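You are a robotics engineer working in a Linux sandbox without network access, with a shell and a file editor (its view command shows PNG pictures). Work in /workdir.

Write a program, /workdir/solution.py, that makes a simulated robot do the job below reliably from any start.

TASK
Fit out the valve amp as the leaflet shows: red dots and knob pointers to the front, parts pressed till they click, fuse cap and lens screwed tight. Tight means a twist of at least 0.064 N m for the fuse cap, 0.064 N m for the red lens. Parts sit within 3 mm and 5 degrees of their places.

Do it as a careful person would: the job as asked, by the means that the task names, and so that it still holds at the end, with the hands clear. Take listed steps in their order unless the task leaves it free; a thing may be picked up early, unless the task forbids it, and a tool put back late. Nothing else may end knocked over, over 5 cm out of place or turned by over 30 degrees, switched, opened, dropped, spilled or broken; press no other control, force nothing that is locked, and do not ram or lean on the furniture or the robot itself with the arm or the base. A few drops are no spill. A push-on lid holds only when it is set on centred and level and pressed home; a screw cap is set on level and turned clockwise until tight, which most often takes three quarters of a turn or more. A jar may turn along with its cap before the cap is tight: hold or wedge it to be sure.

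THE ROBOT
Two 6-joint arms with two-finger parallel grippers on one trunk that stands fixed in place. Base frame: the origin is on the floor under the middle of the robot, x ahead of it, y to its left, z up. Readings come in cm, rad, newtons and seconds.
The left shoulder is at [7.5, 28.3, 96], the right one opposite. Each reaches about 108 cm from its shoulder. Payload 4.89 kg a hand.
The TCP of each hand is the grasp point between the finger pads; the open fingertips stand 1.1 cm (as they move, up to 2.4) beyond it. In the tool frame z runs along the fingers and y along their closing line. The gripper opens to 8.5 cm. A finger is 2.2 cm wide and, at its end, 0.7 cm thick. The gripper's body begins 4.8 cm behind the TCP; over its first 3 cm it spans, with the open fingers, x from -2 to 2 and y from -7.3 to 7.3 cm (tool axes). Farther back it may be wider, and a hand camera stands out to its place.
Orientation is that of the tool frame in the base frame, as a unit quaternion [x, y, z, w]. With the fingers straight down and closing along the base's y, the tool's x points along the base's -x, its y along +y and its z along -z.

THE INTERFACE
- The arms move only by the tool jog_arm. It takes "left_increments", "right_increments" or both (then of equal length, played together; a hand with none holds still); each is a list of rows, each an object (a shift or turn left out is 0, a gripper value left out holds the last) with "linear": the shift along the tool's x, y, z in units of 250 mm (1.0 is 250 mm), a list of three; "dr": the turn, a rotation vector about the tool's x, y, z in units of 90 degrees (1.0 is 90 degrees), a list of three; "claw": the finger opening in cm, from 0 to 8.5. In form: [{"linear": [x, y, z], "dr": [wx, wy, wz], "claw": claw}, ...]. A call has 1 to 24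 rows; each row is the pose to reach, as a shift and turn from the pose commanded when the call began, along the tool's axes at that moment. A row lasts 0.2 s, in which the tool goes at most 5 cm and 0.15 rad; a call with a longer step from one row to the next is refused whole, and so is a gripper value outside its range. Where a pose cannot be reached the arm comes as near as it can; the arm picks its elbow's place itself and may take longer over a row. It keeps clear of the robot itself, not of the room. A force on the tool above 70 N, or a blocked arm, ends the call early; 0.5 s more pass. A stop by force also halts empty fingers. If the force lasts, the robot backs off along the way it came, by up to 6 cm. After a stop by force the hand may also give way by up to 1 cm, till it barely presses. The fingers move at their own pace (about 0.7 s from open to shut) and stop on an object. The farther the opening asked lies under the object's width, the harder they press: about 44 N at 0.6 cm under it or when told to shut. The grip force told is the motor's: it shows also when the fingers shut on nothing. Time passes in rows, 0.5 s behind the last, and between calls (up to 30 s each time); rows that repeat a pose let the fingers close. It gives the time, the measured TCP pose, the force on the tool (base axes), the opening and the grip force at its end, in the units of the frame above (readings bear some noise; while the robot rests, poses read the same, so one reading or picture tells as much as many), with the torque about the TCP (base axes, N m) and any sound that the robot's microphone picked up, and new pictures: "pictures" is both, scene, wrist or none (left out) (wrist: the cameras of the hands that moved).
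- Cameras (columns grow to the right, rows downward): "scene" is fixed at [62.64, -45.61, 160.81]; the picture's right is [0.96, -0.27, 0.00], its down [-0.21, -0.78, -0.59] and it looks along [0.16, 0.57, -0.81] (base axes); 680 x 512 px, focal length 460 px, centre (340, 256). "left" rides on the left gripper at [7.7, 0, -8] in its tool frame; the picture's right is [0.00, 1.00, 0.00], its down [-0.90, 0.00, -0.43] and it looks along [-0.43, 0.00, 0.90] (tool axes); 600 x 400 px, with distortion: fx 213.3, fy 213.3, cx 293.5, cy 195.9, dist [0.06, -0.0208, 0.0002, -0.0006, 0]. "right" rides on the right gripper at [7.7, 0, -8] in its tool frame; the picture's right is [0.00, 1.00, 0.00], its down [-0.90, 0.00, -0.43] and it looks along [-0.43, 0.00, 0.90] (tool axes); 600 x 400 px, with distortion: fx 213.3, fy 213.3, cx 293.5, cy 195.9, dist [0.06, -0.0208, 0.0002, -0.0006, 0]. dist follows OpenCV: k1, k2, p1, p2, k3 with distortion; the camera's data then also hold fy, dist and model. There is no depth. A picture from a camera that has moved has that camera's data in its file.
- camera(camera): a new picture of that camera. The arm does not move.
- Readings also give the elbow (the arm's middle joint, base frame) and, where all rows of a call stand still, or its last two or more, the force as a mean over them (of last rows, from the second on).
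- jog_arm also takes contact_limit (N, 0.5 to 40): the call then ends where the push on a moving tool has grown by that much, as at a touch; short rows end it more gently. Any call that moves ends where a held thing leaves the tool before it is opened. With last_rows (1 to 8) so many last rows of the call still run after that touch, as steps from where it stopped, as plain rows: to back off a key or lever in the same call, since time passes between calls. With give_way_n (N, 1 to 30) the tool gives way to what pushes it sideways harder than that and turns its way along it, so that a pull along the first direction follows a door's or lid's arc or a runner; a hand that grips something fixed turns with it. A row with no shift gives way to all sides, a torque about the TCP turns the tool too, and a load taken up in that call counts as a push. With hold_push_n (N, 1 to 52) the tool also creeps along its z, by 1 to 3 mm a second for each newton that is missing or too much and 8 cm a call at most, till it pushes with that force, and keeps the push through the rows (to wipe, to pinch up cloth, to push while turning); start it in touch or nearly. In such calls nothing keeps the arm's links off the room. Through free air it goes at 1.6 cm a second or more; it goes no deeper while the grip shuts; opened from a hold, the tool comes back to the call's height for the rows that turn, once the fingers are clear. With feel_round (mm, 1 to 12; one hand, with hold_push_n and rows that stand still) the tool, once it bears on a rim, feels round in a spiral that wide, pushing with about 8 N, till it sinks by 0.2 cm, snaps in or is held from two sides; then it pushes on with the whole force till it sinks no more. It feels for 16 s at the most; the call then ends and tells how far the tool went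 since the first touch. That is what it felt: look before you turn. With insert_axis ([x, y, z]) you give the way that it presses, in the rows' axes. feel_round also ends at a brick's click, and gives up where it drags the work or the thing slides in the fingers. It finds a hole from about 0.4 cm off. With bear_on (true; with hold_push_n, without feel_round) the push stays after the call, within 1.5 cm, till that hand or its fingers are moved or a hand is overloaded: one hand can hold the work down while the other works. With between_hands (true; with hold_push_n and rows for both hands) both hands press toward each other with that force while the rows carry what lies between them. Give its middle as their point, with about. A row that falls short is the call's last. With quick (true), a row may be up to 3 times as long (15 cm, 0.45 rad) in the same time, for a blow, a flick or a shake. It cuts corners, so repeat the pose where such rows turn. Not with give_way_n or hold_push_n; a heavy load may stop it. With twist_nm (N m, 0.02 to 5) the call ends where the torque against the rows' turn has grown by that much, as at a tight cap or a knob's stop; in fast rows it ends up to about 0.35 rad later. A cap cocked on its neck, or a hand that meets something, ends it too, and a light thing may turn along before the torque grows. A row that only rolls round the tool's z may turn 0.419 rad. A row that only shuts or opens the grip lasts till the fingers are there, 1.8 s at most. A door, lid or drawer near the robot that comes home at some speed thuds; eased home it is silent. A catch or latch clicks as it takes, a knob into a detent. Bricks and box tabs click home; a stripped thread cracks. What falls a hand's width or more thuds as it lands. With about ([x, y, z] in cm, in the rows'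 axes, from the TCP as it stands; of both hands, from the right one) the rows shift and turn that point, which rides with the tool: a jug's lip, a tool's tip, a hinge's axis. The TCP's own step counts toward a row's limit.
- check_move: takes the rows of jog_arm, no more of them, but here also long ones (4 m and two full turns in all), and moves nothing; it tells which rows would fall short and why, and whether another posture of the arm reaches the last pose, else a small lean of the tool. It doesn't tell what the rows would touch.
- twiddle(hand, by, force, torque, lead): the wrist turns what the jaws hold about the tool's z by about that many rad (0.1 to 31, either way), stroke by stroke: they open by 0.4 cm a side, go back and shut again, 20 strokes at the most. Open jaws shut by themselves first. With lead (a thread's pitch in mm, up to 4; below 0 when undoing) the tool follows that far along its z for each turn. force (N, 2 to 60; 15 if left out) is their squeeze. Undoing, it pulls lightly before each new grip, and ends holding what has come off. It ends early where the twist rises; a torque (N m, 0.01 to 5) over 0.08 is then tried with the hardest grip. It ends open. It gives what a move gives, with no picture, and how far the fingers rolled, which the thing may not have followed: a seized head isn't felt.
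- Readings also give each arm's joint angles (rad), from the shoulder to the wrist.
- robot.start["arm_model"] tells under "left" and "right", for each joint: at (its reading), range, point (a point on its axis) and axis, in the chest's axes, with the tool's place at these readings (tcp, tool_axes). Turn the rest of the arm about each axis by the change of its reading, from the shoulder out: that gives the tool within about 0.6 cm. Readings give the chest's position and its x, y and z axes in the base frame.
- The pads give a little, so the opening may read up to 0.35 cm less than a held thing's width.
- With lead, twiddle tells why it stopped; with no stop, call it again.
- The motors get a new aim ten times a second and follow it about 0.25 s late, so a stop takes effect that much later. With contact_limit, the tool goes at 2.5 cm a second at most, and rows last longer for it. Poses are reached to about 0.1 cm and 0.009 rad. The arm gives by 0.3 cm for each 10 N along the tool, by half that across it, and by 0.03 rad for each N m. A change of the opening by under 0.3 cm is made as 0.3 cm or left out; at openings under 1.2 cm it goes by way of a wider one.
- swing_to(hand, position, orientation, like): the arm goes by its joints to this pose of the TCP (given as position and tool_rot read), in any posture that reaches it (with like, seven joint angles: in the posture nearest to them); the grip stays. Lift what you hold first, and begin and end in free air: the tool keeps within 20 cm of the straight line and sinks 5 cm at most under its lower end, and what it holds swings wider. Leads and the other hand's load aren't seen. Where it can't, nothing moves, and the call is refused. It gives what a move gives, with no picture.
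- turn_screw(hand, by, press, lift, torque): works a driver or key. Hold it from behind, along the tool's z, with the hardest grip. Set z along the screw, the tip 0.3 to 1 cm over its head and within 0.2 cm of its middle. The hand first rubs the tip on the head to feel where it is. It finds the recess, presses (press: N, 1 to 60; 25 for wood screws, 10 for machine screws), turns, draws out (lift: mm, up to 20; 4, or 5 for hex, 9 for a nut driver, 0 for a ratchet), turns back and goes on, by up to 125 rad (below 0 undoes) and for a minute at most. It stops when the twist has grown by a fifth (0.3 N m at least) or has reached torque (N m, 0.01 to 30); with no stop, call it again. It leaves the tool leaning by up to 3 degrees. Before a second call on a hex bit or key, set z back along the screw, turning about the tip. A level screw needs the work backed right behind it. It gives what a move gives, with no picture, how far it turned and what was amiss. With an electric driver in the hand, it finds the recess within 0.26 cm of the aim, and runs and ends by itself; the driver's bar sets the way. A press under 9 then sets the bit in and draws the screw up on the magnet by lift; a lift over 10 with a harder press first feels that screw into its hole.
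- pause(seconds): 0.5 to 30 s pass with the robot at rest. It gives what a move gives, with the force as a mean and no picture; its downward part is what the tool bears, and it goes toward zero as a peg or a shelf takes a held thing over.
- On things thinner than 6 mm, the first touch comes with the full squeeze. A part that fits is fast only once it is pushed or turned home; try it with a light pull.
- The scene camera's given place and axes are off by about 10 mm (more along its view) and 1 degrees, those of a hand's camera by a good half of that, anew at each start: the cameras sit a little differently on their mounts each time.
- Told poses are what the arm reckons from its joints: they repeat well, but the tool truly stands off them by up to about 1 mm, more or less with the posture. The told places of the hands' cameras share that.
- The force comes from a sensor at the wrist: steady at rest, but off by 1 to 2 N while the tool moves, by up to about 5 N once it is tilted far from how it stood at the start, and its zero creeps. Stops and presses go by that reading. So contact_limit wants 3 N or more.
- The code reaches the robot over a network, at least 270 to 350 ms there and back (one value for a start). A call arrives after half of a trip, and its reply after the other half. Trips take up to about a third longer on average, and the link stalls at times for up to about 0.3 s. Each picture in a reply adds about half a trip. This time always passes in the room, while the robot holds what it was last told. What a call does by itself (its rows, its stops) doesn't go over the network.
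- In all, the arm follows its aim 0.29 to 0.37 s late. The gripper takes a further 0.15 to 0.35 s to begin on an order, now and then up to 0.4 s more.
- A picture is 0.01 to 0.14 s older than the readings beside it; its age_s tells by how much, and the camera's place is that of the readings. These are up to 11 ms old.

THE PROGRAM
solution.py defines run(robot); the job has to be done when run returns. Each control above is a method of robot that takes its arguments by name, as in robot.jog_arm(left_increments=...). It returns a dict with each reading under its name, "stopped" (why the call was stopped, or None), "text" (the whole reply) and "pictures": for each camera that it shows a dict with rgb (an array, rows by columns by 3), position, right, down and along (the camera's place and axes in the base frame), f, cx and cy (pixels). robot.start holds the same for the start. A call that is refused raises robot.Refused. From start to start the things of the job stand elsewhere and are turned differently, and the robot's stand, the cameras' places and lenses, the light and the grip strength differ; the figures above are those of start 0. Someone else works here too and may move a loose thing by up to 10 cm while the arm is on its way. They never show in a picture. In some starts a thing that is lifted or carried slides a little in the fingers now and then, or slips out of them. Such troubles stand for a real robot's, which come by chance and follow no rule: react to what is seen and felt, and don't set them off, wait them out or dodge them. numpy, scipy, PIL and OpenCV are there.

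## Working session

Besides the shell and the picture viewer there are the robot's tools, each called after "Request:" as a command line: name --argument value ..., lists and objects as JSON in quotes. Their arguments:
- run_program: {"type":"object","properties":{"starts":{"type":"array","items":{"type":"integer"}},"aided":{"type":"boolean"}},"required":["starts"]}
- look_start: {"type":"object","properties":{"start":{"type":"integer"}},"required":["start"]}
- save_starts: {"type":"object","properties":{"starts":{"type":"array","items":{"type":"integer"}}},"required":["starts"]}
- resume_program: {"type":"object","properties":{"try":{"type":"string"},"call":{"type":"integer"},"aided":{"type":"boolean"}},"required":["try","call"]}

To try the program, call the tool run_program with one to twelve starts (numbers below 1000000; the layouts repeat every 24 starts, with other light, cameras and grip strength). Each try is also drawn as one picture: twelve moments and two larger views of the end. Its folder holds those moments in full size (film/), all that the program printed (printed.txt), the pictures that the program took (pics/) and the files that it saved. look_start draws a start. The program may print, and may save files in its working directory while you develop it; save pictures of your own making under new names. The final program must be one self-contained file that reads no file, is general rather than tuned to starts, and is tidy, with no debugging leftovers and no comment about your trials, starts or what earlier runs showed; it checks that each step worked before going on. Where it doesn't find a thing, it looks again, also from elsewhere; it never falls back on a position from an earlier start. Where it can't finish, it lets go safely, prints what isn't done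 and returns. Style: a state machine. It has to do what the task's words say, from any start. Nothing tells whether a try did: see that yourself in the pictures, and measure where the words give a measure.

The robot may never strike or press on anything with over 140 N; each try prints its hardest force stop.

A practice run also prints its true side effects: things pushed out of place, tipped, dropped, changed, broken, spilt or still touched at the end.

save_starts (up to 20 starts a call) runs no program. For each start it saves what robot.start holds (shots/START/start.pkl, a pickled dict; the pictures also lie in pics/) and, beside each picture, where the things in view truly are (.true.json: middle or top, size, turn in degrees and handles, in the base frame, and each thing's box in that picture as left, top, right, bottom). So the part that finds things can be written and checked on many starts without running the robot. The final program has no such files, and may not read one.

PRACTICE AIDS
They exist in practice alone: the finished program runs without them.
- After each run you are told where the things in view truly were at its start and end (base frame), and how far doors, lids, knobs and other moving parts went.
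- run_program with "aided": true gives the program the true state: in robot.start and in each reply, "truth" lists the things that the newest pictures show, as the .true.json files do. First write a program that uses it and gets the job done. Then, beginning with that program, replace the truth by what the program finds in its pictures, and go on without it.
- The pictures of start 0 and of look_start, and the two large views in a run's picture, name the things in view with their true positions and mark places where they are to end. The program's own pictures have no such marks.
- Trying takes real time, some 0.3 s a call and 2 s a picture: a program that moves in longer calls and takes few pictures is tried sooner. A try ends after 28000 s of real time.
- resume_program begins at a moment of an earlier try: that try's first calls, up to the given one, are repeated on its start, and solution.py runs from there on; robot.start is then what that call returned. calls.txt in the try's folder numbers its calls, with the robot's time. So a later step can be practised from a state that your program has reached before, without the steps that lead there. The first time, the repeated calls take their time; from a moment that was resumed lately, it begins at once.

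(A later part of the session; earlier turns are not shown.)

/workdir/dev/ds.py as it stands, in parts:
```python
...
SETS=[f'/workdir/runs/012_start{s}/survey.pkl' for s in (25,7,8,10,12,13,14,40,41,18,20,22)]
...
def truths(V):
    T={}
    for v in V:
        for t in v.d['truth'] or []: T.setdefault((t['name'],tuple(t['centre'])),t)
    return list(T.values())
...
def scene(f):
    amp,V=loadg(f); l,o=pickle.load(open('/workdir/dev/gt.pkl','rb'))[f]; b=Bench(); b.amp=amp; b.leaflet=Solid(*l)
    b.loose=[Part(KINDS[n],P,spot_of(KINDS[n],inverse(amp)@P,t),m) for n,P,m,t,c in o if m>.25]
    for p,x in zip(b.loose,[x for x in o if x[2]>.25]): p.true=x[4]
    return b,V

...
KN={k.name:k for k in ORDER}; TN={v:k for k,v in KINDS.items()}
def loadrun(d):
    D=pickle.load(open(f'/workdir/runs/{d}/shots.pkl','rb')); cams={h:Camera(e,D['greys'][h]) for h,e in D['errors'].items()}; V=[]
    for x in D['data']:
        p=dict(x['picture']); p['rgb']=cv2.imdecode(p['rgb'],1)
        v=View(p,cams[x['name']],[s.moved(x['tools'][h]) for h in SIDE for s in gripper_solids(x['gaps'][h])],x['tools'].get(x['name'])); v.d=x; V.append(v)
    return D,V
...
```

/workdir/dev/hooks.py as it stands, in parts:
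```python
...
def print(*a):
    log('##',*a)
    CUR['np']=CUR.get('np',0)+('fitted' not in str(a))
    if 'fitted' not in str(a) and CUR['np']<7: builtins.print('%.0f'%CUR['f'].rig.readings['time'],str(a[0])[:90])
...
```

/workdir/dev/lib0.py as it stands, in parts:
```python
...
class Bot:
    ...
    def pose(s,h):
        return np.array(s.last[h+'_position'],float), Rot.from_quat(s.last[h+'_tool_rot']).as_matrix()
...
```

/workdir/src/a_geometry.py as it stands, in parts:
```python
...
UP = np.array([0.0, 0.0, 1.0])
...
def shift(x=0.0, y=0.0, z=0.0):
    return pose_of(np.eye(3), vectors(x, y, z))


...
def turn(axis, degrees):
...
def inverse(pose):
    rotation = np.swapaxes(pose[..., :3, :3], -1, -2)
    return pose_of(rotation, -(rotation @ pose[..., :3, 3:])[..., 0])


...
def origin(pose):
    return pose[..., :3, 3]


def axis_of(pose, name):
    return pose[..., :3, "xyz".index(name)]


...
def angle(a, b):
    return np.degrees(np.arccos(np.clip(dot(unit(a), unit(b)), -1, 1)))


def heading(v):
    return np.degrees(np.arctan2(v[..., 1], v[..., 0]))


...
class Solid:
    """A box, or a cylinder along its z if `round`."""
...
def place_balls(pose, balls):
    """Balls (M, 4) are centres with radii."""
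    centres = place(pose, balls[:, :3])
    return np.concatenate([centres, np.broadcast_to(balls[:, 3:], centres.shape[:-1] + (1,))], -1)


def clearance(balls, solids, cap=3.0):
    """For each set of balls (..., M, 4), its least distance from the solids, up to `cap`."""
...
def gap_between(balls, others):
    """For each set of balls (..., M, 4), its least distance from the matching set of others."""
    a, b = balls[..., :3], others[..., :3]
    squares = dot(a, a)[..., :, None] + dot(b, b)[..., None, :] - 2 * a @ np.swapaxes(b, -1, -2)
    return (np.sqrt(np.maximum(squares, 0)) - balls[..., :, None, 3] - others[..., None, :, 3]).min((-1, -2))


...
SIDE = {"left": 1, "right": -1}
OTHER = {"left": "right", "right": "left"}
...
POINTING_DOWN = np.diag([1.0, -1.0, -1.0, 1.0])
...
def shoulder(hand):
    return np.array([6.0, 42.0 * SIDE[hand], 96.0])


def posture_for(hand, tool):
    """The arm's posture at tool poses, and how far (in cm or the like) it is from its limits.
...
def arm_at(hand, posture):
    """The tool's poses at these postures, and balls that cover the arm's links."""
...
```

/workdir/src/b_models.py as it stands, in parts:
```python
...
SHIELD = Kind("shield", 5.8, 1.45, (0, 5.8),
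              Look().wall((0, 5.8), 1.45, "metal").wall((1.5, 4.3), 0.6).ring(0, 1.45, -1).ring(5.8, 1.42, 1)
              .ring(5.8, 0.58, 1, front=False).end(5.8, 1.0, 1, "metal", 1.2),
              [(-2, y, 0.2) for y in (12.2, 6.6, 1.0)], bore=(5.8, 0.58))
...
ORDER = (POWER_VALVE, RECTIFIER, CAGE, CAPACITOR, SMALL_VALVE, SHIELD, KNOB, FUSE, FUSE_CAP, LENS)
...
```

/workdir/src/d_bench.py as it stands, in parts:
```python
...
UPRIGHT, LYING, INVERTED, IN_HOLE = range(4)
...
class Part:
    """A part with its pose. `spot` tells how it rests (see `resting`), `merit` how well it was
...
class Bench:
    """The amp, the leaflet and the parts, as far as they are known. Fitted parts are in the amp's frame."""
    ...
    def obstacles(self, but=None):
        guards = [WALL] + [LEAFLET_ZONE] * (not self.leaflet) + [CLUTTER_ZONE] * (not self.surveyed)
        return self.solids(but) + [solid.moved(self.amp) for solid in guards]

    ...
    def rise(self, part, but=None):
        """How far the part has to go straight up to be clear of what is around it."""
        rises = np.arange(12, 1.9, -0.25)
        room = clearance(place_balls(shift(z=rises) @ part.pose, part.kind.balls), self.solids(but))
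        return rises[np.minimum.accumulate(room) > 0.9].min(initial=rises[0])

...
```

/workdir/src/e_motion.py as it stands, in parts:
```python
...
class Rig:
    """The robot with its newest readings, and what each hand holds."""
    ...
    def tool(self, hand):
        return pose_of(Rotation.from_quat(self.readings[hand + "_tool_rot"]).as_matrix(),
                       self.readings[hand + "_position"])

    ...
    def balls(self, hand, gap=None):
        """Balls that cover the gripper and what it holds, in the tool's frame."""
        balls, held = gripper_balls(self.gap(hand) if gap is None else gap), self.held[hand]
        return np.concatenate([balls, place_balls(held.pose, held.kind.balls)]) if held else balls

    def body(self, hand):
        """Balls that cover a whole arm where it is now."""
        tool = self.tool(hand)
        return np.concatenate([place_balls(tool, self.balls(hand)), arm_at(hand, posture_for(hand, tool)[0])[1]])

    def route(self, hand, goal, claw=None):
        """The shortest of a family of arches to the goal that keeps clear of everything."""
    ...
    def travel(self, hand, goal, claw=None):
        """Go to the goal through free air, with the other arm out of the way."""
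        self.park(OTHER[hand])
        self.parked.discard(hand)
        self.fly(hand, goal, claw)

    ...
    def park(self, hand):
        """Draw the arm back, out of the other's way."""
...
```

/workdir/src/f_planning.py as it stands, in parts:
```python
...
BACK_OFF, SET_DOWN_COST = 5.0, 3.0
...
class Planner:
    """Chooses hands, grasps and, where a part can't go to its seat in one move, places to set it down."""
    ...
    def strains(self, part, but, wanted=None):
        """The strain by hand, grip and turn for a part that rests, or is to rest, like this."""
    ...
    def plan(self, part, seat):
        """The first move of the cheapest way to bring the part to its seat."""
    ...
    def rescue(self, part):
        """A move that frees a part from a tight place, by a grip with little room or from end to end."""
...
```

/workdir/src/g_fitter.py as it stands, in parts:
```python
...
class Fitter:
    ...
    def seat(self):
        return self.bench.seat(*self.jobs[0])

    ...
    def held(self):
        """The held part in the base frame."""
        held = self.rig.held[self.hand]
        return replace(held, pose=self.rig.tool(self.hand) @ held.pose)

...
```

```bash
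cd /workdir && cat src/f_planning.py dev/hooks.py dev/ds.py dev/plantest.py
```

```text
# ---------------------------------------------------------------- planning grasps

BACK_OFF, SET_DOWN_COST = 5.0, 3.0


@dataclass
class Plan:
    """One move of a part: `grasp` is the tool's pose in the part's frame, `target` where the part goes,
    and `width` what the fingers are to close on."""
    cost: float
    hand: str = None
    grasp: np.ndarray = None
    target: Part = None
    width: float = None


@lru_cache(None)
def turns_of(kind):
    """The angles about its axis at which a part can be gripped: the cage and a knob only by their flats."""
    return np.arange(0, 360, 180) if kind is CAGE else np.arange(15, 360, 30) if kind is KNOB else np.arange(0, 360, 15)


@lru_cache(None)
def grips_of(kind):
    """The ways to pinch a part across its axis: tool poses by grip and turn, and each grip's tilt and cost."""
    tilts = [0, 180] + [sign * tilt for sign in (-1, 1) for tilt in (15, 30, 38, 45, 53, 60, 75, 90, 105, 120, 135)]
    heights = np.linspace(kind.body[0] + 0.25, kind.body[1] - 0.25, int(np.clip(np.ptp(kind.body) / 0.6, 3, 7)))
    offsets = np.linspace(-6, 6, 7) if kind is CAGE else [0]
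    tilt, height, bite, offset = grid(tilts, heights, (0.25, 0.6, 1.0, 1.4), offsets)
    tip = fingertip(kind.width)
    grips = shift(offset, 0, height) @ turn("y", tilt) @ POINTING_DOWN @ shift(z=bite - tip)
    axis = vectors(offset[:, None], 0, np.linspace(*kind.body, 60))
    x, _, z = np.moveaxis((axis - origin(grips)[:, None]) @ grips[:, :3, :3], -1, 0)
    touching = (np.abs(x) < 1.05) & (z < tip - 0.1) & (z > tip - 3.6)
    contact = touching.mean(1) * np.ptp(kind.body)
    room = clearance(place_balls(grips, gripper_balls(kind.width + 0.8)), [kind.solid])
    good = (contact > min(1.0, 0.5 * np.ptp(kind.body))) & (room > 0.3)
    cost = np.maximum(2.4 - contact, 0) + 0.12 * np.abs(offset) + 0.15 / bite
    return turn("z", turns_of(kind)) @ grips[good, None], tilt[good], cost[good]


class Planner:
    """Chooses hands, grasps and, where a part can't go to its seat in one move, places to set it down."""

    def __init__(self, bench):
        self.bench, self.hands, self.boldness = bench, list(SIDE), 0.0

    def strain(self, hand, gap, tools, rise, solids, least=0.08):
        """How awkward it is to come to, and go from, each of these tool poses; infinite where it can't be done."""
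        cost = np.full(tools.shape[:-2], np.inf)
        lean = angle(axis_of(tools, "z"), -UP)
        these = np.flatnonzero(lean < 63)
        tools = tools.reshape(-1, 4, 4)[these]
        postures, slack = posture_for(hand, np.array([tools, tools @ shift(z=-BACK_OFF), shift(z=rise) @ tools]))
        slack, balls = slack.min(0), gripper_balls(gap)
        good = np.flatnonzero(slack > 0.7)
        close = clearance(place_balls(tools[good], balls), solids, 1) - least
        good, close = good[close > 0], close[close > 0]
        ways = [shift(z=up) @ tools[good] for up in np.arange(0.8, rise, 1.6)]
        ways += [tools[good] @ shift(z=-back) for back in (1.5, 3.2, BACK_OFF)]
        room = clearance(place_balls(np.array(ways), balls), solids, 1).min(0)
        room = np.minimum(room, clearance(arm_at(hand, postures[0, good])[1], solids, 2) - 1) - least
        cost.flat[these[good]] = np.where(room > 0, (lean.flat[these[good]] / 30) ** 2 + 1.5 / slack[good]
                                          + 0.15 / (close + 0.08) + 0.3 / (np.abs(room) + 0.08), np.inf)
        return cost

    def strains(self, part, but, wanted=None):
        """The strain by hand, grip and turn for a part that rests, or is to rest, like this."""
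        grasps, _, base = grips_of(part.kind)
        solids, rise = self.bench.obstacles(but), self.bench.rise(part, but)
        costs = np.full((len(self.hands),) + grasps.shape[:2], np.inf)
        for i, hand in enumerate(self.hands):
            these = np.s_[:] if wanted is None else wanted[i]
            costs[i, these] = self.strain(hand, part.kind.width + 0.6, part.pose @ grasps[these], rise, solids)
        return costs + base[:, None] / 2 + self.boldness * RANDOM.uniform(size=costs.shape)

    def at_seat(self, seat, but):
        """Strains at the seat, for grips that can press or screw and that show the hand's camera the mark."""
        kind, tilt = seat.kind, grips_of(seat.kind)[1]
        steep = np.abs(tilt) <= (0 if kind in SCREWED else 45)
        costs = self.strains(seat, but, [steep] * len(self.hands)) + (tilt[:, None] / 30) ** 2
        if kind.mark:
            away = np.abs(wrap(turns_of(kind)))
            costs += np.where(away <= (15 if kind is KNOB else 30), (away / 20) ** 2, np.inf) + 1.0 * (tilt[:, None] < 0)
        return costs

    def move(self, part, source, target, there, same_turn=False):
        """The cheapest move to the target; the part is turned about its axis as suits the arm, unless `same_turn`."""
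        kind = part.kind
        costs = source + (there if same_turn else there.min(2, keepdims=True))
        hand, grip, start = np.unravel_index(costs.argmin(), costs.shape)
        turned = turns_of(kind)[start if same_turn else there[hand, grip].argmin()] - turns_of(kind)[start]
        target = replace(target, pose=target.pose @ turn("z", turned))
        return Plan(costs.min(), self.hands[hand], grips_of(kind)[0][grip, start], target, kind.width)

    def plan(self, part, seat):
        """The first move of the cheapest way to bring the part to its seat."""
        kind = part.kind
        source, onward = self.strains(part, part), self.at_seat(seat, part)
        best = self.move(part, source, seat, onward, True) if part.marked else (
            Plan(np.inf) if kind.mark else self.move(part, source, seat, onward))
        onward = onward.min(2)
        for moves, stance in enumerate((UPRIGHT,) if kind is CAGE else (UPRIGHT, LYING, LYING), 1):
            if best.cost < (moves + 1) * SET_DOWN_COST or np.isinf(source.min()):
                break
            wanted = np.isfinite(source.min(2)) | np.isfinite(onward) | (stance == UPRIGHT)
            nearer = onward
            for stand in self.bench.stands(kind, stance, part):
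                there = self.strains(stand, part, wanted)
                there += (there.min(2) + onward).min() + SET_DOWN_COST + stand_cost(stand)
                nearer = np.minimum(nearer, there.min(2))
                option = self.move(part, source, stand, there, part.marked and stance == UPRIGHT)
                if option.cost < best.cost and length(stand.middle - part.middle) + abs(stand.stance - part.stance) > 1:
                    best = option
            onward = nearer
        return best

    def rescue(self, part):
        """A move that frees a part from a tight place, by a grip with little room or from end to end."""
        kind, solids, rise = part.kind, self.bench.obstacles(part), self.bench.rise(part, part)

        def across(rows):
            return (turn("z", 180 * rows[:, 0]) @ shift(z=np.mean(kind.body) + rows[:, 1] * np.ptp(kind.body) / 2)
                    @ turn("y", 150 * rows[:, 2]) @ POINTING_DOWN @ shift(z=0.65 + 0.35 * rows[:, 3] - fingertip(kind.width)))

        def endwise(rows):
            return (shift(z=kind.height / 2) @ turn("z", 180 * rows[:, 0]) @ turn("x", 90)
                    @ turn("z", 180 * (rows[:, 2] > 0)) @ turn("y", 90)
                    @ shift(0.25 * kind.radius * rows[:, 1], 0, 0.5 + 0.4 * rows[:, 3] - fingertip(kind.height)))

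        best, flat_ended = Plan(np.inf), kind.body == (0, kind.height)
        for hand, (grasps, width) in product(self.hands, [(across, kind.width)] + [(endwise, kind.height)] * flat_ended):
            def merit(rows):
                rows = np.clip(rows, -1, 1)
                return 0.5 * rows[:, 3] - self.strain(hand, width + 0.5, part.pose @ grasps(rows), rise, solids, -0.15)

            rows = RANDOM.uniform(-1, 1, (60000, 4))
            rows, merits = climb(merit, rows[np.argsort(-merit(rows))[:6]], 0.05)
            if -merits.max() < best.cost:
                grasp = grasps(np.clip(rows, -1, 1))[merits.argmax()]
                plan = self.put_aside(hand, Part(kind, inverse(grasp)), width, part)
                best = min(best, replace(plan, cost=plan.cost / 2 - merits.max()), key=lambda plan: plan.cost)
        return best

    def put_aside(self, hand, held, width, but=None):
        """The easiest place to set down a part as the hand holds it."""
        kind, grasp, best = held.kind, inverse(held.pose), Plan(np.inf)
        for stance in (UPRIGHT,) if kind is CAGE else (UPRIGHT, LYING):
            for stand in self.bench.stands(kind, stance, but):
                if but and length(stand.middle - but.middle) < 2:
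                    continue
                poses = stand.pose @ turn("z", np.arange(0, 360, 180 if kind is CAGE else 10))
                costs = self.strain(hand, width + 0.6, poses @ grasp, self.bench.rise(stand, but), self.bench.obstacles(but))
                costs += stance * SET_DOWN_COST + stand_cost(stand) + self.boldness * RANDOM.uniform()
                if costs.min() < best.cost:
                    best = Plan(costs.min(), hand, grasp, replace(stand, pose=poses[costs.argmin()]), width)
        return best

    def opening(self, width, tool, but=None):
        """How far to open the fingers around a part: they stay as far from other things as from it."""
        for margin in (0.9, 0.7, 0.55, 0.42):
            balls = place_balls(shift(z=margin) @ tool, gripper_balls(width + 2 * margin))
            if clearance(balls, self.bench.obstacles(but)) > 0.7 * margin:
                return width + 2 * margin
        return width + 0.55


def stand_cost(stand):
    """A part that is set down up on the amp could fall off it."""
    return 0.3 * max(stand.pose[2, 3] - PLATE_HEIGHT + 3, 0) * (stand.kind is not CAGE)


# ======== dev hooks
import pickle,time,traceback,builtins
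LOG=open('log.txt','w'); CUR={}; SHOTS=[]; np.set_printoptions(precision=2,suppress=True,linewidth=200)
def log(*a): builtins.print('%4.0f'%CUR['f'].rig.readings['time'] if CUR else '',*a,file=LOG,flush=True)
def print(*a):
    log('##',*a)
    CUR['np']=CUR.get('np',0)+('fitted' not in str(a))
    if 'fitted' not in str(a) and CUR['np']<7: builtins.print('%.0f'%CUR['f'].rig.readings['time'],str(a[0])[:90])
NAMES={'power valve':'black power valve','rectifier':'brown rectifier valve','capacitor':'can capacitor','small valve':'small valve','shield':'valve shield','knob':'cream knob','fuse':'mains fuse','fuse cap':'fuse cap','lens':'red lens','cage':'valve guard'}
def terr(p):
    T=[t for t in CUR.get('truth') or [] if t['name']==NAMES[p.kind.name]]
    if not T: return ''
    t=min(T,key=lambda t:length(p.middle-t['centre'])); s='ERR%s tilt%s'%(p.middle-t['centre'],t['tilt'])
    return s+(' yaw%.1f'%wrap(heading(axis_of(p.pose,'x'))-t['yaw']+90) if p.kind.mark and t['tilt']<20 else '')
def desc(p): return '%s %s m%.2f %s'%(p.kind.name,p.spot.round(1) if p.spot is not None else 'seat',p.merit,terr(p))
def patch(cls,name,after):
    f=getattr(cls,name)
    def g(self,*a,**k):
        r=f(self,*a,**k); after(self,r,*a,**k); return r
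    g.__name__=name; setattr(cls,name,g)
def _call(rig,r,control,**k):
    if r.get('truth'): CUR['truth']=r['truth']
    h=k.get('camera') or ('left' if 'left_increments' in k else 'right')
    if control=='camera':
        pic=dict(r['pictures'][h]); pic['rgb']=cv2.imencode('.jpg',pic['rgb'],[1,93])[1]; f=CUR['f']
        SHOTS.append(dict(name=h,picture=pic,truth=r.get('truth'),tools={x:rig.tool(x) for x in SIDE},gaps={x:rig.gap(x) for x in SIDE},time=rig.readings['time'],state=CUR.get('state'),amp=f.bench.amp,
            held=rig.held.get(h) and (rig.held[h].kind.name,rig.held[h].pose),part=f.part and (f.part.kind.name,f.part.pose,f.part.spot),
            loose=[(p.kind.name,p.pose,p.spot) for p in f.bench.loose],fitted=[(p.kind.name,p.pose) for p in f.bench.fitted]))
    elif r['stopped'] or r.get('heard') not in (None,'snap') or 'hold_push_n' in k or 'twist_nm' in k :
        f=CUR['f']; o={x:y for x,y in k.items() if 'incr' not in x and x!='insert_axis'}
        log('   call',*o.values(),'F',rig.force(h),'M%.3f'%r[h+'_moment'][2],'gap',r[h+'_finger_gap'],'over%.2f'%f.height_over_target() if rig.held[h] else '',r.get('heard') or '',str(r['stopped']).split(': ')[-1][:28],*[l[-22:] for l in r['text'].split('\n') if 'first touch' in l])
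patch(Rig,'call',_call)
patch(Fitter,'examine',lambda f,r,h,p:log('  exam',h[0],len(r),desc(p)))
patch(Fitter,'read_mark',lambda f,r,h,p,v:log('  mark',len(v),terr(p)))
_fm=find_mark
def find_mark(*a):
    r=_fm(*a); CUR['mark']=r; return r
patch(Fitter,'follow_mark',lambda f,r,v:log('  held mark',np.array(CUR.get('mark',0)),terr(f.held)))
patch(Fitter,'follow_slip',lambda f,r,v:(f.plan.target.spot is None and f.held.kind.mark) or log('  held',terr(f.held)))
patch(Fitter,'felt_at',lambda f,r,h:log('  FELT',h,terr(f.held)))
patch(Rig,'twist',lambda g,r,h:CUR.setdefault('tw',[]).append('%.3f'%r))
patch(Fitter,'tighten',lambda f,r,z:log('  tighten zero%.3f'%z,*CUR.pop('tw'),r))
patch(Fitter,'take_stock',lambda f,r:log('  stock',*['%s%.2f'%(p.kind.name[:3],p.merit) for p in f.bench.loose]))
patch(Fitter,'survey',lambda f,r:log('  amp',origin(f.bench.amp),heading(axis_of(f.bench.amp,'x')).round(2),f.planner.hands,bool(f.bench.leaflet)))
def _plan(f,r):
    if r==f.pick: P=f.plan; log('  plan %.1f'%P.cost,P.hand,'tilt%.0f lean%.0f'%(angle(axis_of(P.grasp,'z'),-UP),angle(axis_of(f.part.pose@P.grasp,'z'),-UP)),'tip%.1f'%place(P.grasp,[(0,0,fingertip(P.width))])[0,2],'w',P.width,'->',P.target.spot)
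patch(Fitter,'inspect',_plan)
patch(Rig,'nudge',lambda g,r,h,w:CUR.setdefault('n',[]).append('%.0f@%.2f'%(g.force(h)[2] if abs(w[2])>.09 else length(g.force(h)[:2]),CUR['f'].height_over_target() if g.held[h] else g.tool(h)[2,3])))
patch(Rig,'press',lambda g,r,h,*a:log('   press',*CUR.pop('n',[]),'click' if g.clicked else ''))
patch(Rig,'is_hemmed_in',lambda g,r,h,*a:log('   hemmed',*CUR.pop('n',[]),r))
for n in 'find_amp survey look_around take_stock choose inspect pick lift carry line_up enter square_up set_down press_home press_on_top screw release recover'.split():
    def mk(n,f):
        def g(self): CUR['state']=n; return f(self)
        g.__name__=n; return g
    setattr(Fitter,n,mk(n,getattr(Fitter,n)))
def run(robot):
    f=CUR['f']=Fitter(robot); globals().get('setup',lambda f:0)(f)
    try: f.run()
    except Exception: builtins.print(traceback.format_exc()[-700:]); log(traceback.format_exc())
    builtins.print('END notes',CUR.get('np',0),'fitted',len(f.bench.fitted),'t',f.rig.readings['time'],'cpu%.0f'%time.process_time())
    pickle.dump(dict(data=SHOTS,amp=f.bench.amp,errors={h:c.error for h,c in f.rig.cameras.items()},greys={h:c.grey for h,c in f.rig.cameras.items()},leaflet=f.bench.leaflet and (f.bench.leaflet.pose,f.bench.leaflet.half)),open('shots.pkl','wb'))
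import glob,pickle,sys,time,re
for f in sorted(glob.glob('/workdir/src/[a-g]*.py')): exec(compile(open(f).read(),f,'exec'))
def load(path):
    D=pickle.load(open(path,'rb')); cams={h:Camera(e) for h,e in D['errors'].items()}; V=[]
    for d in D['data']:
        v=View(d['picture'],cams[d['name']],[s.moved(d['tools'][h]) for h in SIDE for s in gripper_solids(d['gaps'][h])]); v.d=d; V.append(v)
    return D['amp'],V
def sheet(ims,cols,out='v/a.png'):
    H=max(i.shape[0] for i in ims);W=max(i.shape[1] for i in ims)
    ims=[np.pad(i,((0,H-i.shape[0]),(0,W-i.shape[1]),(0,0))) for i in ims]
    while len(ims)%cols: ims.append(np.zeros_like(ims[0]))
    cv2.imwrite(out,np.vstack([np.hstack(ims[i:i+cols]) for i in range(0,len(ims),cols)])[:,:,::-1])
SETS=[f'/workdir/runs/012_start{s}/survey.pkl' for s in (25,7,8,10,12,13,14,40,41,18,20,22)]
def oldview(n,R='runs/005_start0/'):
    d=pickle.load(open(R+n+'.pkl','rb')); c=pickle.load(open('dev/cal0.pkl','rb'))[0]['L' if d['hand']=='left' else 'R']
    v=View(d,Camera(c)); v.d=d; return v
def rect(v,T,w,z0,z1,res=.025,r=0):
    a=axis_of(T,'z'); F=aimed(origin(T),a,v.eye-origin(T))
    U,Z=np.meshgrid(np.arange(-w,w,res),np.arange(z1,z0,-res))
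    X=np.sqrt(np.maximum(r*r-U*U,0))
    return sample(v.rgb,v.project(place(F,vectors(X,U,Z).reshape(-1,3)).reshape(U.shape+(3,))),cv2.INTER_CUBIC)
def ticks(im,w,z0,z1,res=.025):
    im=np.ascontiguousarray((255*(im/255.)**.7).astype(np.uint8))
    for z in np.arange(np.ceil(z0),z1,.5):
        r=int(round((z1-z)/res)); im[r:r+1,:6]=(255,255,0); im[r:r+1,::10]=(255,255,0)
        if z%1==0: cv2.putText(im,str(int(z)),(7,r+4),0,.35,(255,255,0))
    for a in np.arange(-2,2.1,.5):
        c=int(round((a+w)/res)); 
        if 0<=c<im.shape[1]: im[::10,c]=(0,255,255)
    return im
KINDS={'black power valve':POWER_VALVE,'brown rectifier valve':RECTIFIER,'can capacitor':CAPACITOR,'small valve':SMALL_VALVE,'valve shield':SHIELD,'cream knob':KNOB,'mains fuse':FUSE,'fuse cap':FUSE_CAP,'red lens':LENS}
def statics(amp): return [s.moved(amp) for s in AMP_SOLIDS+TRAY_SOLIDS]
def loadg(f):
    amp,V=load(f)
    for h in SIDE:
        W=[v for v in V[:19] if v.d['name']==h]; W[0].camera.grey=tray_grey(W,amp,statics(amp))
    return amp,V
def truths(V):
    T={}
    for v in V:
        for t in v.d['truth'] or []: T.setdefault((t['name'],tuple(t['centre'])),t)
    return list(T.values())
def draw(im,v,kind,pose,col=(0,255,0),M=None):
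    p,s,f,pa=kind.samples(pose[None],v.eye); e=(pa=='edge')&f[0]
    a=v.project(p[0,e]-.3*s[0,e]); b=v.project(p[0,e]+.3*s[0,e])
    if M is not None: a=a@M[:,:2].T+M[:,2]; b=b@M[:,:2].T+M[:,2]
    for x,y in zip(a,b): cv2.line(im,tuple((x*8).astype(int)),tuple((y*8).astype(int)),col,1,cv2.LINE_AA,3)
def zoom(v,p,r,n=190,parts=(),text=''):
    c=v.project(np.array([p],float))[0]; k=213*r/length(p-v.eye); z=n/2/k
    M=np.array([[-z,0,n/2+z*c[0]],[0,-z,n/2+z*c[1]]]); im=cv2.warpAffine(v.rgb,M,(n,n),flags=cv2.INTER_CUBIC)
    for q in parts: draw(im,v,q.kind,q.pose,M=M)
    cv2.putText(im,text,(2,12),0,.42,(255,255,0)); return im
KINDS['cage']=KINDS['valve guard']=CAGE
def scene(f):
    amp,V=loadg(f); l,o=pickle.load(open('/workdir/dev/gt.pkl','rb'))[f]; b=Bench(); b.amp=amp; b.leaflet=Solid(*l)
    b.loose=[Part(KINDS[n],P,spot_of(KINDS[n],inverse(amp)@P,t),m) for n,P,m,t,c in o if m>.25]
    for p,x in zip(b.loose,[x for x in o if x[2]>.25]): p.true=x[4]
    return b,V

def spot_of(kind,P,t):
    c=place(P,[kind.height/2*UP])[0]; st=LYING if t>20 else IN_HOLE if any(length(c[:2]-h[:2])<.6 for h in np.reshape(kind.holes,(-1,3))) else UPRIGHT
    s=np.array([c[0],c[1],heading(axis_of(P,'z' if t>20 else 'x')),st,0,0]); Q=resting(kind,[s])[0]
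    s[4]=c[2]-place(Q,[kind.height/2*UP])[0,2]; s[5]=angle(axis_of(P,'z'),UP)-angle(axis_of(Q,'z'),UP); return s
KN={k.name:k for k in ORDER}; TN={v:k for k,v in KINDS.items()}
def loadrun(d):
    D=pickle.load(open(f'/workdir/runs/{d}/shots.pkl','rb')); cams={h:Camera(e,D['greys'][h]) for h,e in D['errors'].items()}; V=[]
    for x in D['data']:
        p=dict(x['picture']); p['rgb']=cv2.imdecode(p['rgb'],1)
        v=View(p,cams[x['name']],[s.moved(x['tools'][h]) for h in SIDE for s in gripper_solids(x['gaps'][h])],x['tools'].get(x['name'])); v.d=x; V.append(v)
    return D,V
def heldof(v):
    n,P=v.d['held']; return Part(KN[n],v.d['tools'][v.d['name']]@P)
def tnear(v,p):
    T=[t for t in v.d['truth'] or [] if t['name']==TN[p.kind]]
    return min(T,key=lambda t:length(p.middle-t['centre'])) if T else None
exec(open('dev/ds.py').read())
from multiprocessing import Pool
def job(f):
    b,V=scene(f); b.surveyed=True; T=truths(V); out=[]; pl=Planner(b); t0=time.time()
    for p in b.loose:
        if p.kind.mark and p.stance!=LYING:
            t=[t for t in T if np.allclose(t['centre'],p.true)][0]; p.pose=p.pose@turn('z',t['yaw']-90-heading(axis_of(p.pose,'x'))); p.marked=True
    for kind in ORDER:
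        for s in kind.seats:
            seat=b.seat(kind,s); C=[p for p in b.loose if p.kind is kind]
            p=max(C,key=lambda p:np.isfinite(pl.strains(p,p)).mean()); txt=kind.name[:3]+' '
            for k in range(4):
                P=pl.plan(p,seat)
                if np.isinf(P.cost): P=pl.rescue(p); txt+='RESCUE'
                if np.isinf(P.cost): txt+='FAIL'; break
                txt+='%s%d'%(P.hand[0],round(angle(axis_of(P.grasp,'z'),-UP)))+('(%.0f)'%P.cost if P.cost>6 and k==0 else '')
                if P.target.spot is None: break
                txt+='>%s%.0f,%.0f>'%('ULIH'[int(P.target.stance)],*P.target.spot[:2])
                b.loose.remove(p); p=P.target; p.marked=bool(kind.mark) and p.stance!=LYING; b.loose.append(p)
            b.loose.remove(p); b.fitted.append(Part(kind,inverse(b.amp)@seat.pose))
            if '>' in txt or 'FAIL' in txt or '(' in txt or not txt.endswith(('l0','r0')): out.append(txt)
    return f[-18:-11]+' %.0fs '%(time.time()-t0)+' | '.join(out)
with Pool(2) as p:
    for r in p.imap(job,[SETS[int(i)] for i in sys.argv[1:]]): print(r,flush=True)
```

```bash
cd /workdir && ls runs | tail -20 && grep -n -i "shield" runs/017_start12/log.txt | head -40
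```

```text
012_start12
012_start13
012_start14
012_start18
012_start20
012_start22
012_start25
012_start40
012_start41
012_start7
012_start8
013_start0
013_start12
014_start0
015_start0
015_start12
016_start0
016_start12
017_start0
017_start12
2: 128   exam r 3 shield [  8.9 -21.6 245.5   1.   -0.1   1.1] m0.33 ERR[-0.02  0.04  0.04] tilt90
3: 140   exam r 3 shield [ 24.5  -9.2 181.3   1.   -0.2   3.8] m0.26 ERR[15.63 12.38 -0.54] tilt90
84: 859   exam r 3 shield [  8.6 -21.5 246.    1.   -0.1   1.1] m0.33 ERR[0.02 0.02 0.06] tilt90
91: 939 ## shield fitted
92: 957   exam r 3 shield [ 17.6 -28.   21.7   1.   -0.1   2.2] m0.44 ERR[-0.14 -0.03  0.01] tilt90
96:1023   exam r 3 shield [ -7.  -34.6 179.6   1.   -0.    1.1] m0.34 ERR[-0.02  0.04  0.12] tilt90
99:1054   exam r 3 shield [ -7.  -34.6 179.6   1.   -0.    1.4] m0.32 ERR[0.   0.03 0.1 ] tilt90
102:1085   exam r 3 shield [ -7.  -34.6 179.5   1.   -0.    1.3] m0.32 ERR[0.01 0.03 0.09] tilt90
105:1118   exam r 3 shield [ -7.  -34.6 179.4   1.   -0.1   0.8] m0.33 ERR[0.01 0.01 0.09] tilt90
109:1183   exam r 3 shield [ -9.2 -33.1 270.1   1.   -0.1  -0.3] m0.29 ERR[-0.04  0.04 -0.01] tilt90
112:1208 ## pick: touched something at the shield
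113:1223   exam r 3 shield [ -9.2 -33.1 270.    1.   -0.1   1.6] m0.29 ERR[-0.04  0.06  0.03] tilt90
116:1286   exam r 3 shield [ -8.6 -33.  270.2   1.   -0.1   1.8] m0.28 ERR[-0.08  0.01  0.02] tilt90
120:1346   exam r 3 shield [ -9.4 -33.1 270.6   1.   -0.2   0. ] m0.31 ERR[-0.05 -0.04 -0.02] tilt90
125:1424   exam l 3 shield [ -0.   35.9 180.4   1.   -0.1  -0.5] m0.41 ERR[0.05 0.03 0.05] tilt91
129:1491   exam l 3 shield [  2.6  35.1 270.3   1.   -0.2   0.9] m0.42 ERR[ 0.07  0.02 -0.05] tilt90
133:1550   exam l 3 shield [ -0.   27.1 180.2   1.   -0.1   1. ] m0.32 ERR[ 0.08 -0.03  0.02] tilt90
137:1606   exam l 3 shield [ -9.2  33.  270.4   1.   -0.1   1.2] m0.45 ERR[-0.09  0.08  0.  ] tilt90
141:1665   exam l 3 shield [-0.2 36.2  0.2  1.  -0.2 -0.3] m0.41 ERR[-0.08  0.   -0.05] tilt89
145:1727   exam l 3 shield [-0.  27.4 -2.8  1.  -0.1  1.4] m0.33 ERR[-0.04  0.3   0.04] tilt90
146:1727 ## inspect: no way to move the shield
147:1755   exam l 3 shield [-0.  27.4 -3.8  1.  -0.2  1.2] m0.34 ERR[-0.04  0.29 -0.02] tilt90
152:1816   exam l 3 shield [ -9.1  25.1 270.2   1.   -0.1  -0.5] m0.46 ERR[ 0.05  0.1  -0.  ] tilt90
156:1877   exam l 3 shield [  0.   26.8 180.8   1.   -0.1   1.3] m0.32 ERR[ 0.11 -0.05  0.06] tilt91
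160:1936   exam l 3 shield [  0.1  36.1 179.7   1.   -0.1   0.3] m0.42 ERR[ 0.06 -0.    0.  ] tilt90
164:1997   exam l 3 shield [ -9.2  33.  270.9   1.   -0.2   0.9] m0.45 ERR[-0.08  0.06 -0.03] tilt90
168:2061   exam l 3 shield [  2.4  23.1 269.6   1.   -0.1   0.6] m0.41 ERR[ 0.01 -0.02  0.02] tilt90
172:2124   exam l 3 shield [ -9.2  25.  269.6   1.   -0.   -2.7] m0.44 ERR[-0.12  0.07  0.09] tilt90
176:2186   exam l 3 shield [  0.1  26.9 178.8   1.   -0.1   2.1] m0.31 ERR[0.11 0.4  0.02] tilt91
181:2254   exam l 3 shield [-0.  27.  -0.2  1.  -0.1 -0.8] m0.31 ERR[ 0.03 -0.06  0.05] tilt89
182:2254 ## inspect: no way to move the shield
183:2284   exam l 3 shield [-0.1 27.   0.4  1.  -0.1  0.2] m0.33 ERR[-0.02 -0.11  0.03] tilt89
187:2354   exam l 3 shield [  2.5  35.  270.5   1.   -0.1   0.7] m0.42 ERR[0.07 0.06 0.01] tilt90
191:2413   exam l 3 shield [ -9.2  33.  270.1   1.   -0.2   0.7] m0.44 ERR[-0.07  0.04 -0.02] tilt90
195:2478   exam l 3 shield [  5.1  21.8 179.7   1.   -0.1   1.3] m0.30 ERR[ 0.02 -0.13  0.  ] tilt90
199:2534   exam l 3 shield [  2.4  35.1 270.7   1.   -0.2   1.3] m0.44 ERR[ 0.11  0.03 -0.03] tilt90
203:2593   exam l 3 shield [  2.6  34.9 270.8   1.   -0.2   0.1] m0.41 ERR[ 0.11 -0.02 -0.05] tilt90
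207:2651   exam l 3 shield [  2.4  35.1 271.1   1.   -0.1   0.6] m0.43 ERR[ 0.09  0.09 -0.01] tilt89
211:2710   exam l 3 shield [  0.1  27.  180.5   1.   -0.1   0.9] m0.34 ERR[ 0.04 -0.04  0.06] tilt90
215:2770   exam l 3 shield [ -9.2  33.1 268.6   1.   -0.   -2.8] m0.44 ERR[-0.13  0.    0.09] tilt90
```

```bash
cd /workdir && sed -n 84,110p runs/017_start12/log.txt; cat > /tmp/r1.py <<'E'
exec(open('dev/ds.py').read())
D,V=loadrun('017_start12')
v=[v for v in V if 1015<v.d['time']<1030][-1]
b=Bench(); b.amp=v.d['amp']; b.surveyed=True; b.leaflet=Solid(*D['leaflet'])
b.loose=[Part(KN[n],P,s) for n,P,s in v.d['loose']]; b.fitted=[Part(KN[n],P) for n,P in v.d['fitted']]
print(origin(b.amp),heading(axis_of(b.amp,'x')))
part=[p for p in b.loose if p.kind is SHIELD][0]
pl=Planner(b); seat=b.seat(SHIELD,SHIELD.seats[2]); P=pl.plan(part,seat); print(P.cost,P.hand,P.target.spot)
class R: 
    start={}
rig=Rig(R,b)
def setp(h,T): rig.readings[h+'_tool_rot']=Rotation.from_matrix(T[:3,:3]).as_quat(); rig.readings[h+'_position']=origin(T); rig.readings[h+'_finger_gap']=8.5
for h in SIDE: setp(h,v.d['tools'][h])
rig.fly=lambda h,g,c=None:setp(h,g)
rig.park('right'); print(origin(rig.tool('right')),origin(rig.tool('left')))
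goal=part.pose@P.grasp@shift(z=-5); print(goal.round(2), posture_for(P.hand,goal))
arm=arm_at(P.hand,posture_for(P.hand,goal)[0])[1]
mv=np.concatenate([place_balls(goal,rig.balls(P.hand)),arm])
print('gap to other',gap_between(mv,rig.body(OTHER[P.hand])),'room',clearance(mv,b.obstacles()))
try: rig.route(P.hand,goal,4); print('ok')
except Setback as e: print(e)
E
python /tmp/r1.py
```

```text
 859   exam r 3 shield [  8.6 -21.5 246.    1.   -0.1   1.1] m0.33 ERR[0.02 0.02 0.06] tilt90
 859   plan 8.6 right tilt30 lean61 tip2.4 w 2.9 -> None
 894   held  ERR[-0.13 -0.17 -0.08] tilt1
 903    call 4.5 F [ 0.7 -1.4  1.3] M0.110 gap 2.8 over1.13  the force on the tool change
 911    press 7@1.13 12@1.13 14@1.12 2@1.11 
 919    hemmed 1@1.31 6@1.28 4@1.29 1@1.13 True
 934    press 6@0.19 13@0.19 16@0.18 23@0.17 28@0.15 30@0.04 10@-1.82 3@-1.83 click
 939 ## shield fitted
 957   exam r 3 shield [ 17.6 -28.   21.7   1.   -0.1   2.2] m0.44 ERR[-0.14 -0.03  0.01] tilt90
 957   plan 13.4 right tilt105 lean13 tip1.3 w 2.9 -> [ -7. -35. 180.   1.   0.   0.]
 997   held  ERR[ 0.02 -0.01  0.04] tilt87
1004    call 4.5 F [ 0.3 -0.2  0.7] M-0.030 gap 2.88 over0.01  the force on the tool change
1023   exam r 3 shield [ -7.  -34.6 179.6   1.   -0.    1.1] m0.34 ERR[-0.02  0.04  0.12] tilt90
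1023   plan 8.5 left tilt38 lean53 tip2.4 w 2.9 -> None
1038 ## pick: no clear way for the left arm
1054   exam r 3 shield [ -7.  -34.6 179.6   1.   -0.    1.4] m0.32 ERR[0.   0.03 0.1 ] tilt90
1054   plan 8.9 left tilt38 lean53 tip2.4 w 2.9 -> None
1068 ## pick: no clear way for the left arm
1085   exam r 3 shield [ -7.  -34.6 179.5   1.   -0.    1.3] m0.32 ERR[0.01 0.03 0.09] tilt90
1085   plan 9.2 left tilt38 lean53 tip3.3 w 2.9 -> None
1101 ## pick: no clear way for the left arm
1118   exam r 3 shield [ -7.  -34.6 179.4   1.   -0.1   0.8] m0.33 ERR[0.01 0.01 0.09] tilt90
1118   plan 1.9 right tilt90 lean0 tip1.1 w 2.9 -> [ -9. -33. 270.   1.   0.   0.]
1158   held  ERR[-0.02  0.11  0.08] tilt89
1165    call 4.5 F [-0.1 -0.4 -0.2] M-0.020 gap 2.76 over-0.01  the force on the tool change
1183   exam r 3 shield [ -9.2 -33.1 270.1   1.   -0.1  -0.3] m0.29 ERR[-0.04  0.04 -0.01] tilt90
1183   plan 2.1 right tilt90 lean0 tip2.9 w 5.8 -> [ -7. -35.   0.   1.   0.   0.]
[76.42917082  8.41951452 79.78889826] -0.10381096698594523
inf left None
[ 47.79965926 -37.90262452 104.        ] [ 47.88  45.31 103.92]
[[ 7.000e-02 -2.000e-02  1.000e+00  9.648e+01]
 [ 0.000e+00  1.000e+00  2.000e-02 -9.100e-01]
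 [-1.000e+00  0.000e+00  7.000e-02  7.507e+01]
 [ 0.000e+00  0.000e+00  0.000e+00  1.000e+00]] (array([-4.09543975e-01,  7.88577481e+01, -3.25061863e+01, -1.64349031e+00,
        1.99955662e+00, -3.02661652e-02]), np.float64(-3.5947628880878426))
gap to other 42.640017567405735 room -7.9404526
ok
```

```bash
cd /workdir && sed -i 's/part=\[p for p in b.loose if p.kind is SHIELD\]\[0\]/part=[p for p in b.loose if p.kind is SHIELD][-1]/' /tmp/r1.py && cat >> /tmp/r1.py <<'E'
print(rig.body('right')[-14:].round(1)); print(arm.round(1)); print(origin(goal))
E
python /tmp/r1.py
```

```text
[76.42917082  8.41951452 79.78889826] -0.10381096698594523
8.019708215795989 left None
[ 47.79965926 -37.90262452 104.        ] [ 47.88  45.31 103.92]
[[  0.5   -0.     0.87  62.62]
 [ -0.    -1.    -0.   -26.56]
 [  0.87  -0.    -0.5   79.42]
 [  0.     0.     0.     1.  ]] (array([ -0.91649051,  69.19988747, -11.74194477,  -0.81292622,
         2.32706163,  -2.56561636]), np.float64(11.322115860416377))
gap to other 8.167806014686699 room 2.6527593
no clear way for the left arm
[[ -2.  -40.1 137.7   5.5]
 [  4.2 -41.6 136.1   5.5]
 [ 10.3 -43.  134.5   5.5]
 [ 16.5 -44.4 132.9   5.5]
 [ 22.7 -45.9 131.4   5.5]
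 [ 28.9 -47.3 129.8   5.5]
 [ 35.  -48.7 128.2   5.5]
 [  5.9 -27.8 112.7   7. ]
 [  4.3 -27.4 121.    7. ]
 [  2.7 -27.1 129.4   7. ]
 [  1.1 -26.7 137.7   7. ]
 [ 36.5 -42.2 128.2   4.5]
 [ 38.1 -35.7 128.2   5.8]
 [ 47.8 -37.9 128.2   5.8]]
[[ 30.3  10.3 110.4   5.5]
 [ 33.3   6.4 106.    5.5]
 [ 36.3   2.5 101.7   5.5]
 [ 39.2  -1.3  97.3   5.5]
 [ 42.2  -5.2  93.    5.5]
 [ 45.2  -9.   88.6   5.5]
 [ 48.1 -12.9  84.3   5.5]
 [  4.8  20.9 101.8   7. ]
 [  9.7  14.6 104.6   7. ]
 [ 14.5   8.2 107.5   7. ]
 [ 19.4   1.9 110.4   7. ]
 [ 42.8 -17.   84.3   4.5]
 [ 37.5 -21.1  84.3   5.8]
 [ 41.7 -26.5  91.5   5.8]]
[ 62.6243489  -26.55553073  79.42107219]
```

```bash
cd /workdir && ls shots | head -30 | tr '\n' ' '; python - <<'E'
import cv2,numpy as np
ims=[cv2.resize(cv2.imread(f'shots/{s}/pics/000_scene.png' if True else ''),None,fx=.6,fy=.6) for s in (1,7,12,16,17,22) if cv2.imread(f'shots/{s}/pics/000_scene.png') is not None]
print(len(ims))
if ims: cv2.imwrite('v/a.png',np.vstack([np.hstack(ims[:3]),np.hstack(ims[3:6])]))
E
ls shots/1 shots/1/pics
```

```text
0 1 10 11 12 13 14 15 16 17 18 19 2 20 21 22 23 24 25 26 29 3 30 31 34 37 38 4 40 41 6
shots/1:
pics
start.pkl

shots/1/pics:
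000_left.json
000_left.png
000_left.true.json
000_right.json
000_right.png
000_right.true.json
000_scene.json
000_scene.png
000_scene.true.json
```

View /workdir/v/a.png

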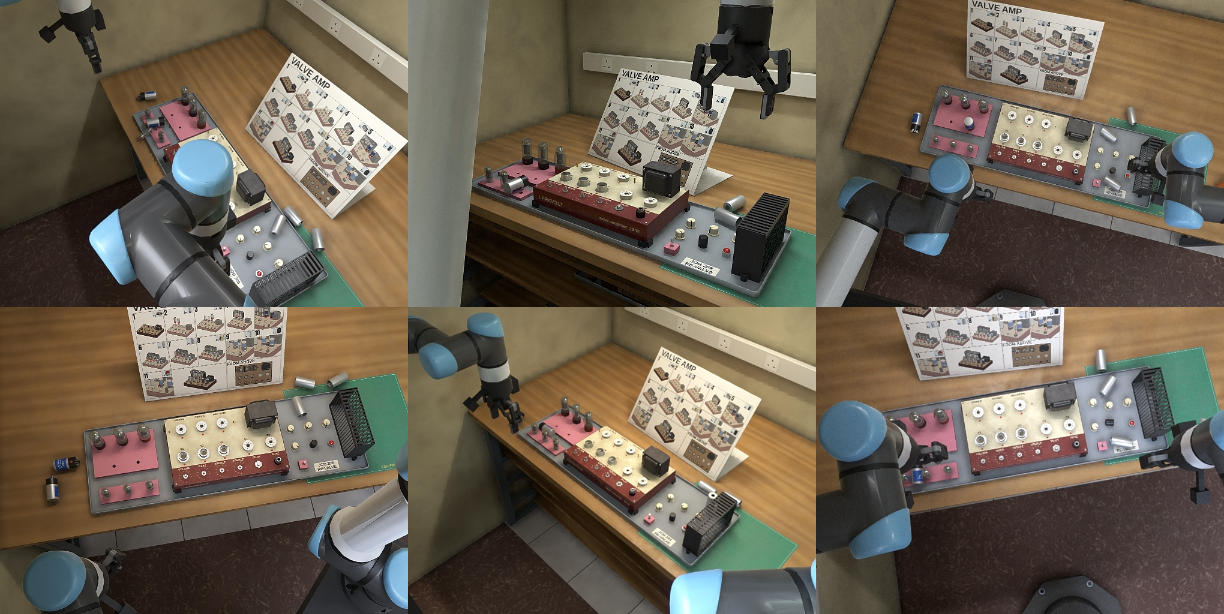

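```bash
cd /workdir && cat > dev/plantest.py <<'E'
exec(open('dev/ds.py').read())
from multiprocessing import Pool
class FakeRig(Rig):
    def __init__(s,b,tools):
        class R: start={}
        Rig.__init__(s,R,b)
        for h in SIDE: s.setp(h,tools[h]); s.readings[h+'_finger_gap']=8.5
    def setp(s,h,T): s.readings[h+'_tool_rot']=Rotation.from_matrix(T[:3,:3]).as_quat(); s.readings[h+'_position']=origin(T)
    def fly(s,h,g,c=None):
        try: s.route(h,g,c)
        except Setback: s.bad.append(s.tag+h[0])
        s.setp(h,g)
def job(f):
    b,V=scene(f); b.surveyed=True; T=truths(V); out=[]; pl=Planner(b); t0=time.time()
    rig=FakeRig(b,V[-1].d['tools']); rig.bad=[]; rig.tag='0'
    for p in b.loose:
        if p.kind.mark and p.stance!=LYING:
            t=[t for t in T if np.allclose(t['centre'],p.true)][0]; p.pose=p.pose@turn('z',t['yaw']-90-heading(axis_of(p.pose,'x'))); p.marked=True
    for kind in ORDER:
        for s in kind.seats:
            seat=b.seat(kind,s); C=[p for p in b.loose if p.kind is kind]
            p=max(C,key=lambda p:np.isfinite(pl.strains(p,p)).mean()); txt=kind.name[:3]+' '
            for k in range(4):
                P=pl.plan(p,seat)
                if np.isinf(P.cost): P=pl.rescue(p); txt+='RESCUE'
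                if np.isinf(P.cost): txt+='FAIL'; break
                txt+='%s%d'%(P.hand[0],round(angle(axis_of(P.grasp,'z'),-UP)))+('(%.0f)'%P.cost if P.cost>6 and k==0 else '')
                h=P.hand; rig.bad=[]; tool=p.pose@P.grasp; rig.tag='!pick'; rig.readings[h+'_finger_gap']=P.width+1.4
                rig.travel(h,tool@shift(z=-BACK_OFF),P.width+1.4); rise=b.rise(p,p); b.loose.remove(p); rig.readings[h+'_finger_gap']=P.width
                rig.held[h]=replace(p,pose=inverse(P.grasp)); rig.setp(h,shift(z=rise)@tool); rig.tag='!carry'
                rig.travel(h,shift(z=b.rise(P.target))@P.target.pose@P.grasp); rig.held[h]=None; rig.setp(h,P.target.pose@P.grasp@shift(z=-BACK_OFF)); txt+=''.join(rig.bad)
                b.loose.append(p)
                if P.target.spot is None: break
                txt+='>%s%.0f,%.0f>'%('ULIH'[int(P.target.stance)],*P.target.spot[:2])
                b.loose.remove(p); p=P.target; p.marked=bool(kind.mark) and p.stance!=LYING; b.loose.append(p)
            b.loose.remove(p); b.fitted.append(Part(kind,inverse(b.amp)@seat.pose))
            if '>' in txt or 'FAIL' in txt or '(' in txt or '!' in txt or not txt.endswith(('l0','r0')): out.append(txt)
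    return f[-18:-11]+' %.0fs '%(time.time()-t0)+' | '.join(out)
with Pool(2) as p:
    for r in p.imap(job,[SETS[int(i)] for i in sys.argv[1:]]): print(r,flush=True)
E
python dev/plantest.py 0 1 2 3 4 5 6 7 8 9 10 11
```

```text
start25 73s cag l15 | cap l90(13)>L1,34>l45>H0,25>l0 | cap l60(12)>H0,32>l0 | sma l53(11)>H-8,28>l0 | shi r38(9) | shi r90(16)>L-10,-34>l38 | shi RESCUEr90>L-10,-34>l38 | kno l15 | kno r15
_start7 95s cag r15 | cap l45(11)>H0,25>l0 | cap l45(12)>H0,32>l0 | sma RESCUEFAIL | shi r60(12)>U-9,22>l0 | shi r90(15)>L-9,24>l45 | shi r90(15)>L-9,24>l45
_start8 76s cag l15 | cap l53(11)>H0,25>l0 | cap l45(10)>H0,25>l0 | shi r38(9) | shi l105(15)>L-9,34>l38 | shi r105(15)>L-10,-34>l38 | kno r15 | kno r15 | kno l15(7)
start10 71s cag l15 | cap l60(13)>H0,25>l0 | shi r30(8) | shi r38(9) | shi r90(15)>L-10,-34>r38
start12 73s cag l15 | cap l60(13)>H0,25>l0 | shi l60(12)>U-2,23>l0 | shi r30(9) | shi r90(15)>L-10,-34>r38
start13 67s cag l30 | cap l60(12)>H0,32>l0 | cap l60(13)>H0,32>l0 | shi r38(10) | shi r90(15)>L-10,-34>l38 | shi RESCUEr90>L-10,-34>r38 | kno r15
start14 77s cag l30 | cap l90(14)>L-1,24>l53>H0,32>l0 | cap l90(16)>L5,24>l53>H0,32>l0 | shi r30(9) | shi r90(15)>L-10,-34>l38 | shi RESCUEr90>L-10,-34>r45 | kno r15
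start40 71s cap r45(10)>H0,25>r0 | cap r90(14)>L1,22>r45>H0,25>r0 | shi r30(8) | shi r90(13)>L0,36>r30 | shi r60(11)>U-9,29>r0 | fus r15
start41 51s pow l15 | rec l15 | cag l30 | cap l45(11)>H0,25>l0 | cap l45(11)>H0,32>l0 | shi r38(7) | shi r60(15)>U-9,24>l0 | shi RESCUEr90>L-10,-34>l38 | kno r30(7) | kno r15 | kno r15 | kno r15
start18 66s cag l15 | cap l60(11)>H0,32>l0 | cap l45(12)>H0,32>l0 | shi r30(8) | shi r60(13)>U-9,22>l0 | shi RESCUEr90>L-10,-34>r38
start20 91s cag l15 | cap l45(10)>H0,32>l0 | cap l60(13)>H0,25>l0 | shi l60(13)>U-2,36>l0 | shi r90(15)>L-10,-34>r38 | shi r90(15)>L-10,-34>r38
start22 87s cag l15 | cap l53(13)>H0,25>l0 | cap l90(14)>L3,24>l53>H0,25>l0 | shi l60(12)>U-2,22>l0 | shi r45(10) | shi r90(15)>L-10,-34>r38 | fus r90(18)>L-9,-21>l53>U-9,-21>r0
```

```bash
cd /workdir && cat >> /tmp/r1.py <<'E'
for sw in (30,40,50,60):
    hand='right'; middle=heading(origin(b.amp)-shoulder(hand))
    T=shift(*shoulder(hand)[:2],104)@turn('z',middle-sw)@shift(42)@turn('z',180)@POINTING_DOWN
    setp('right',T)
    try: rig.route(P.hand,goal,4); print(sw,'ok',origin(T))
    except Setback as e: print(sw,e)
E
python /tmp/r1.py | tail -4
```

```text
30 no clear way for the left arm
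40 ok [ 47.8761303  -45.22330752 104.        ]
50 ok [ 46.68021631 -52.44605195 104.        ]
60 ok [ 44.24825453 -59.35139838 104.        ]
```

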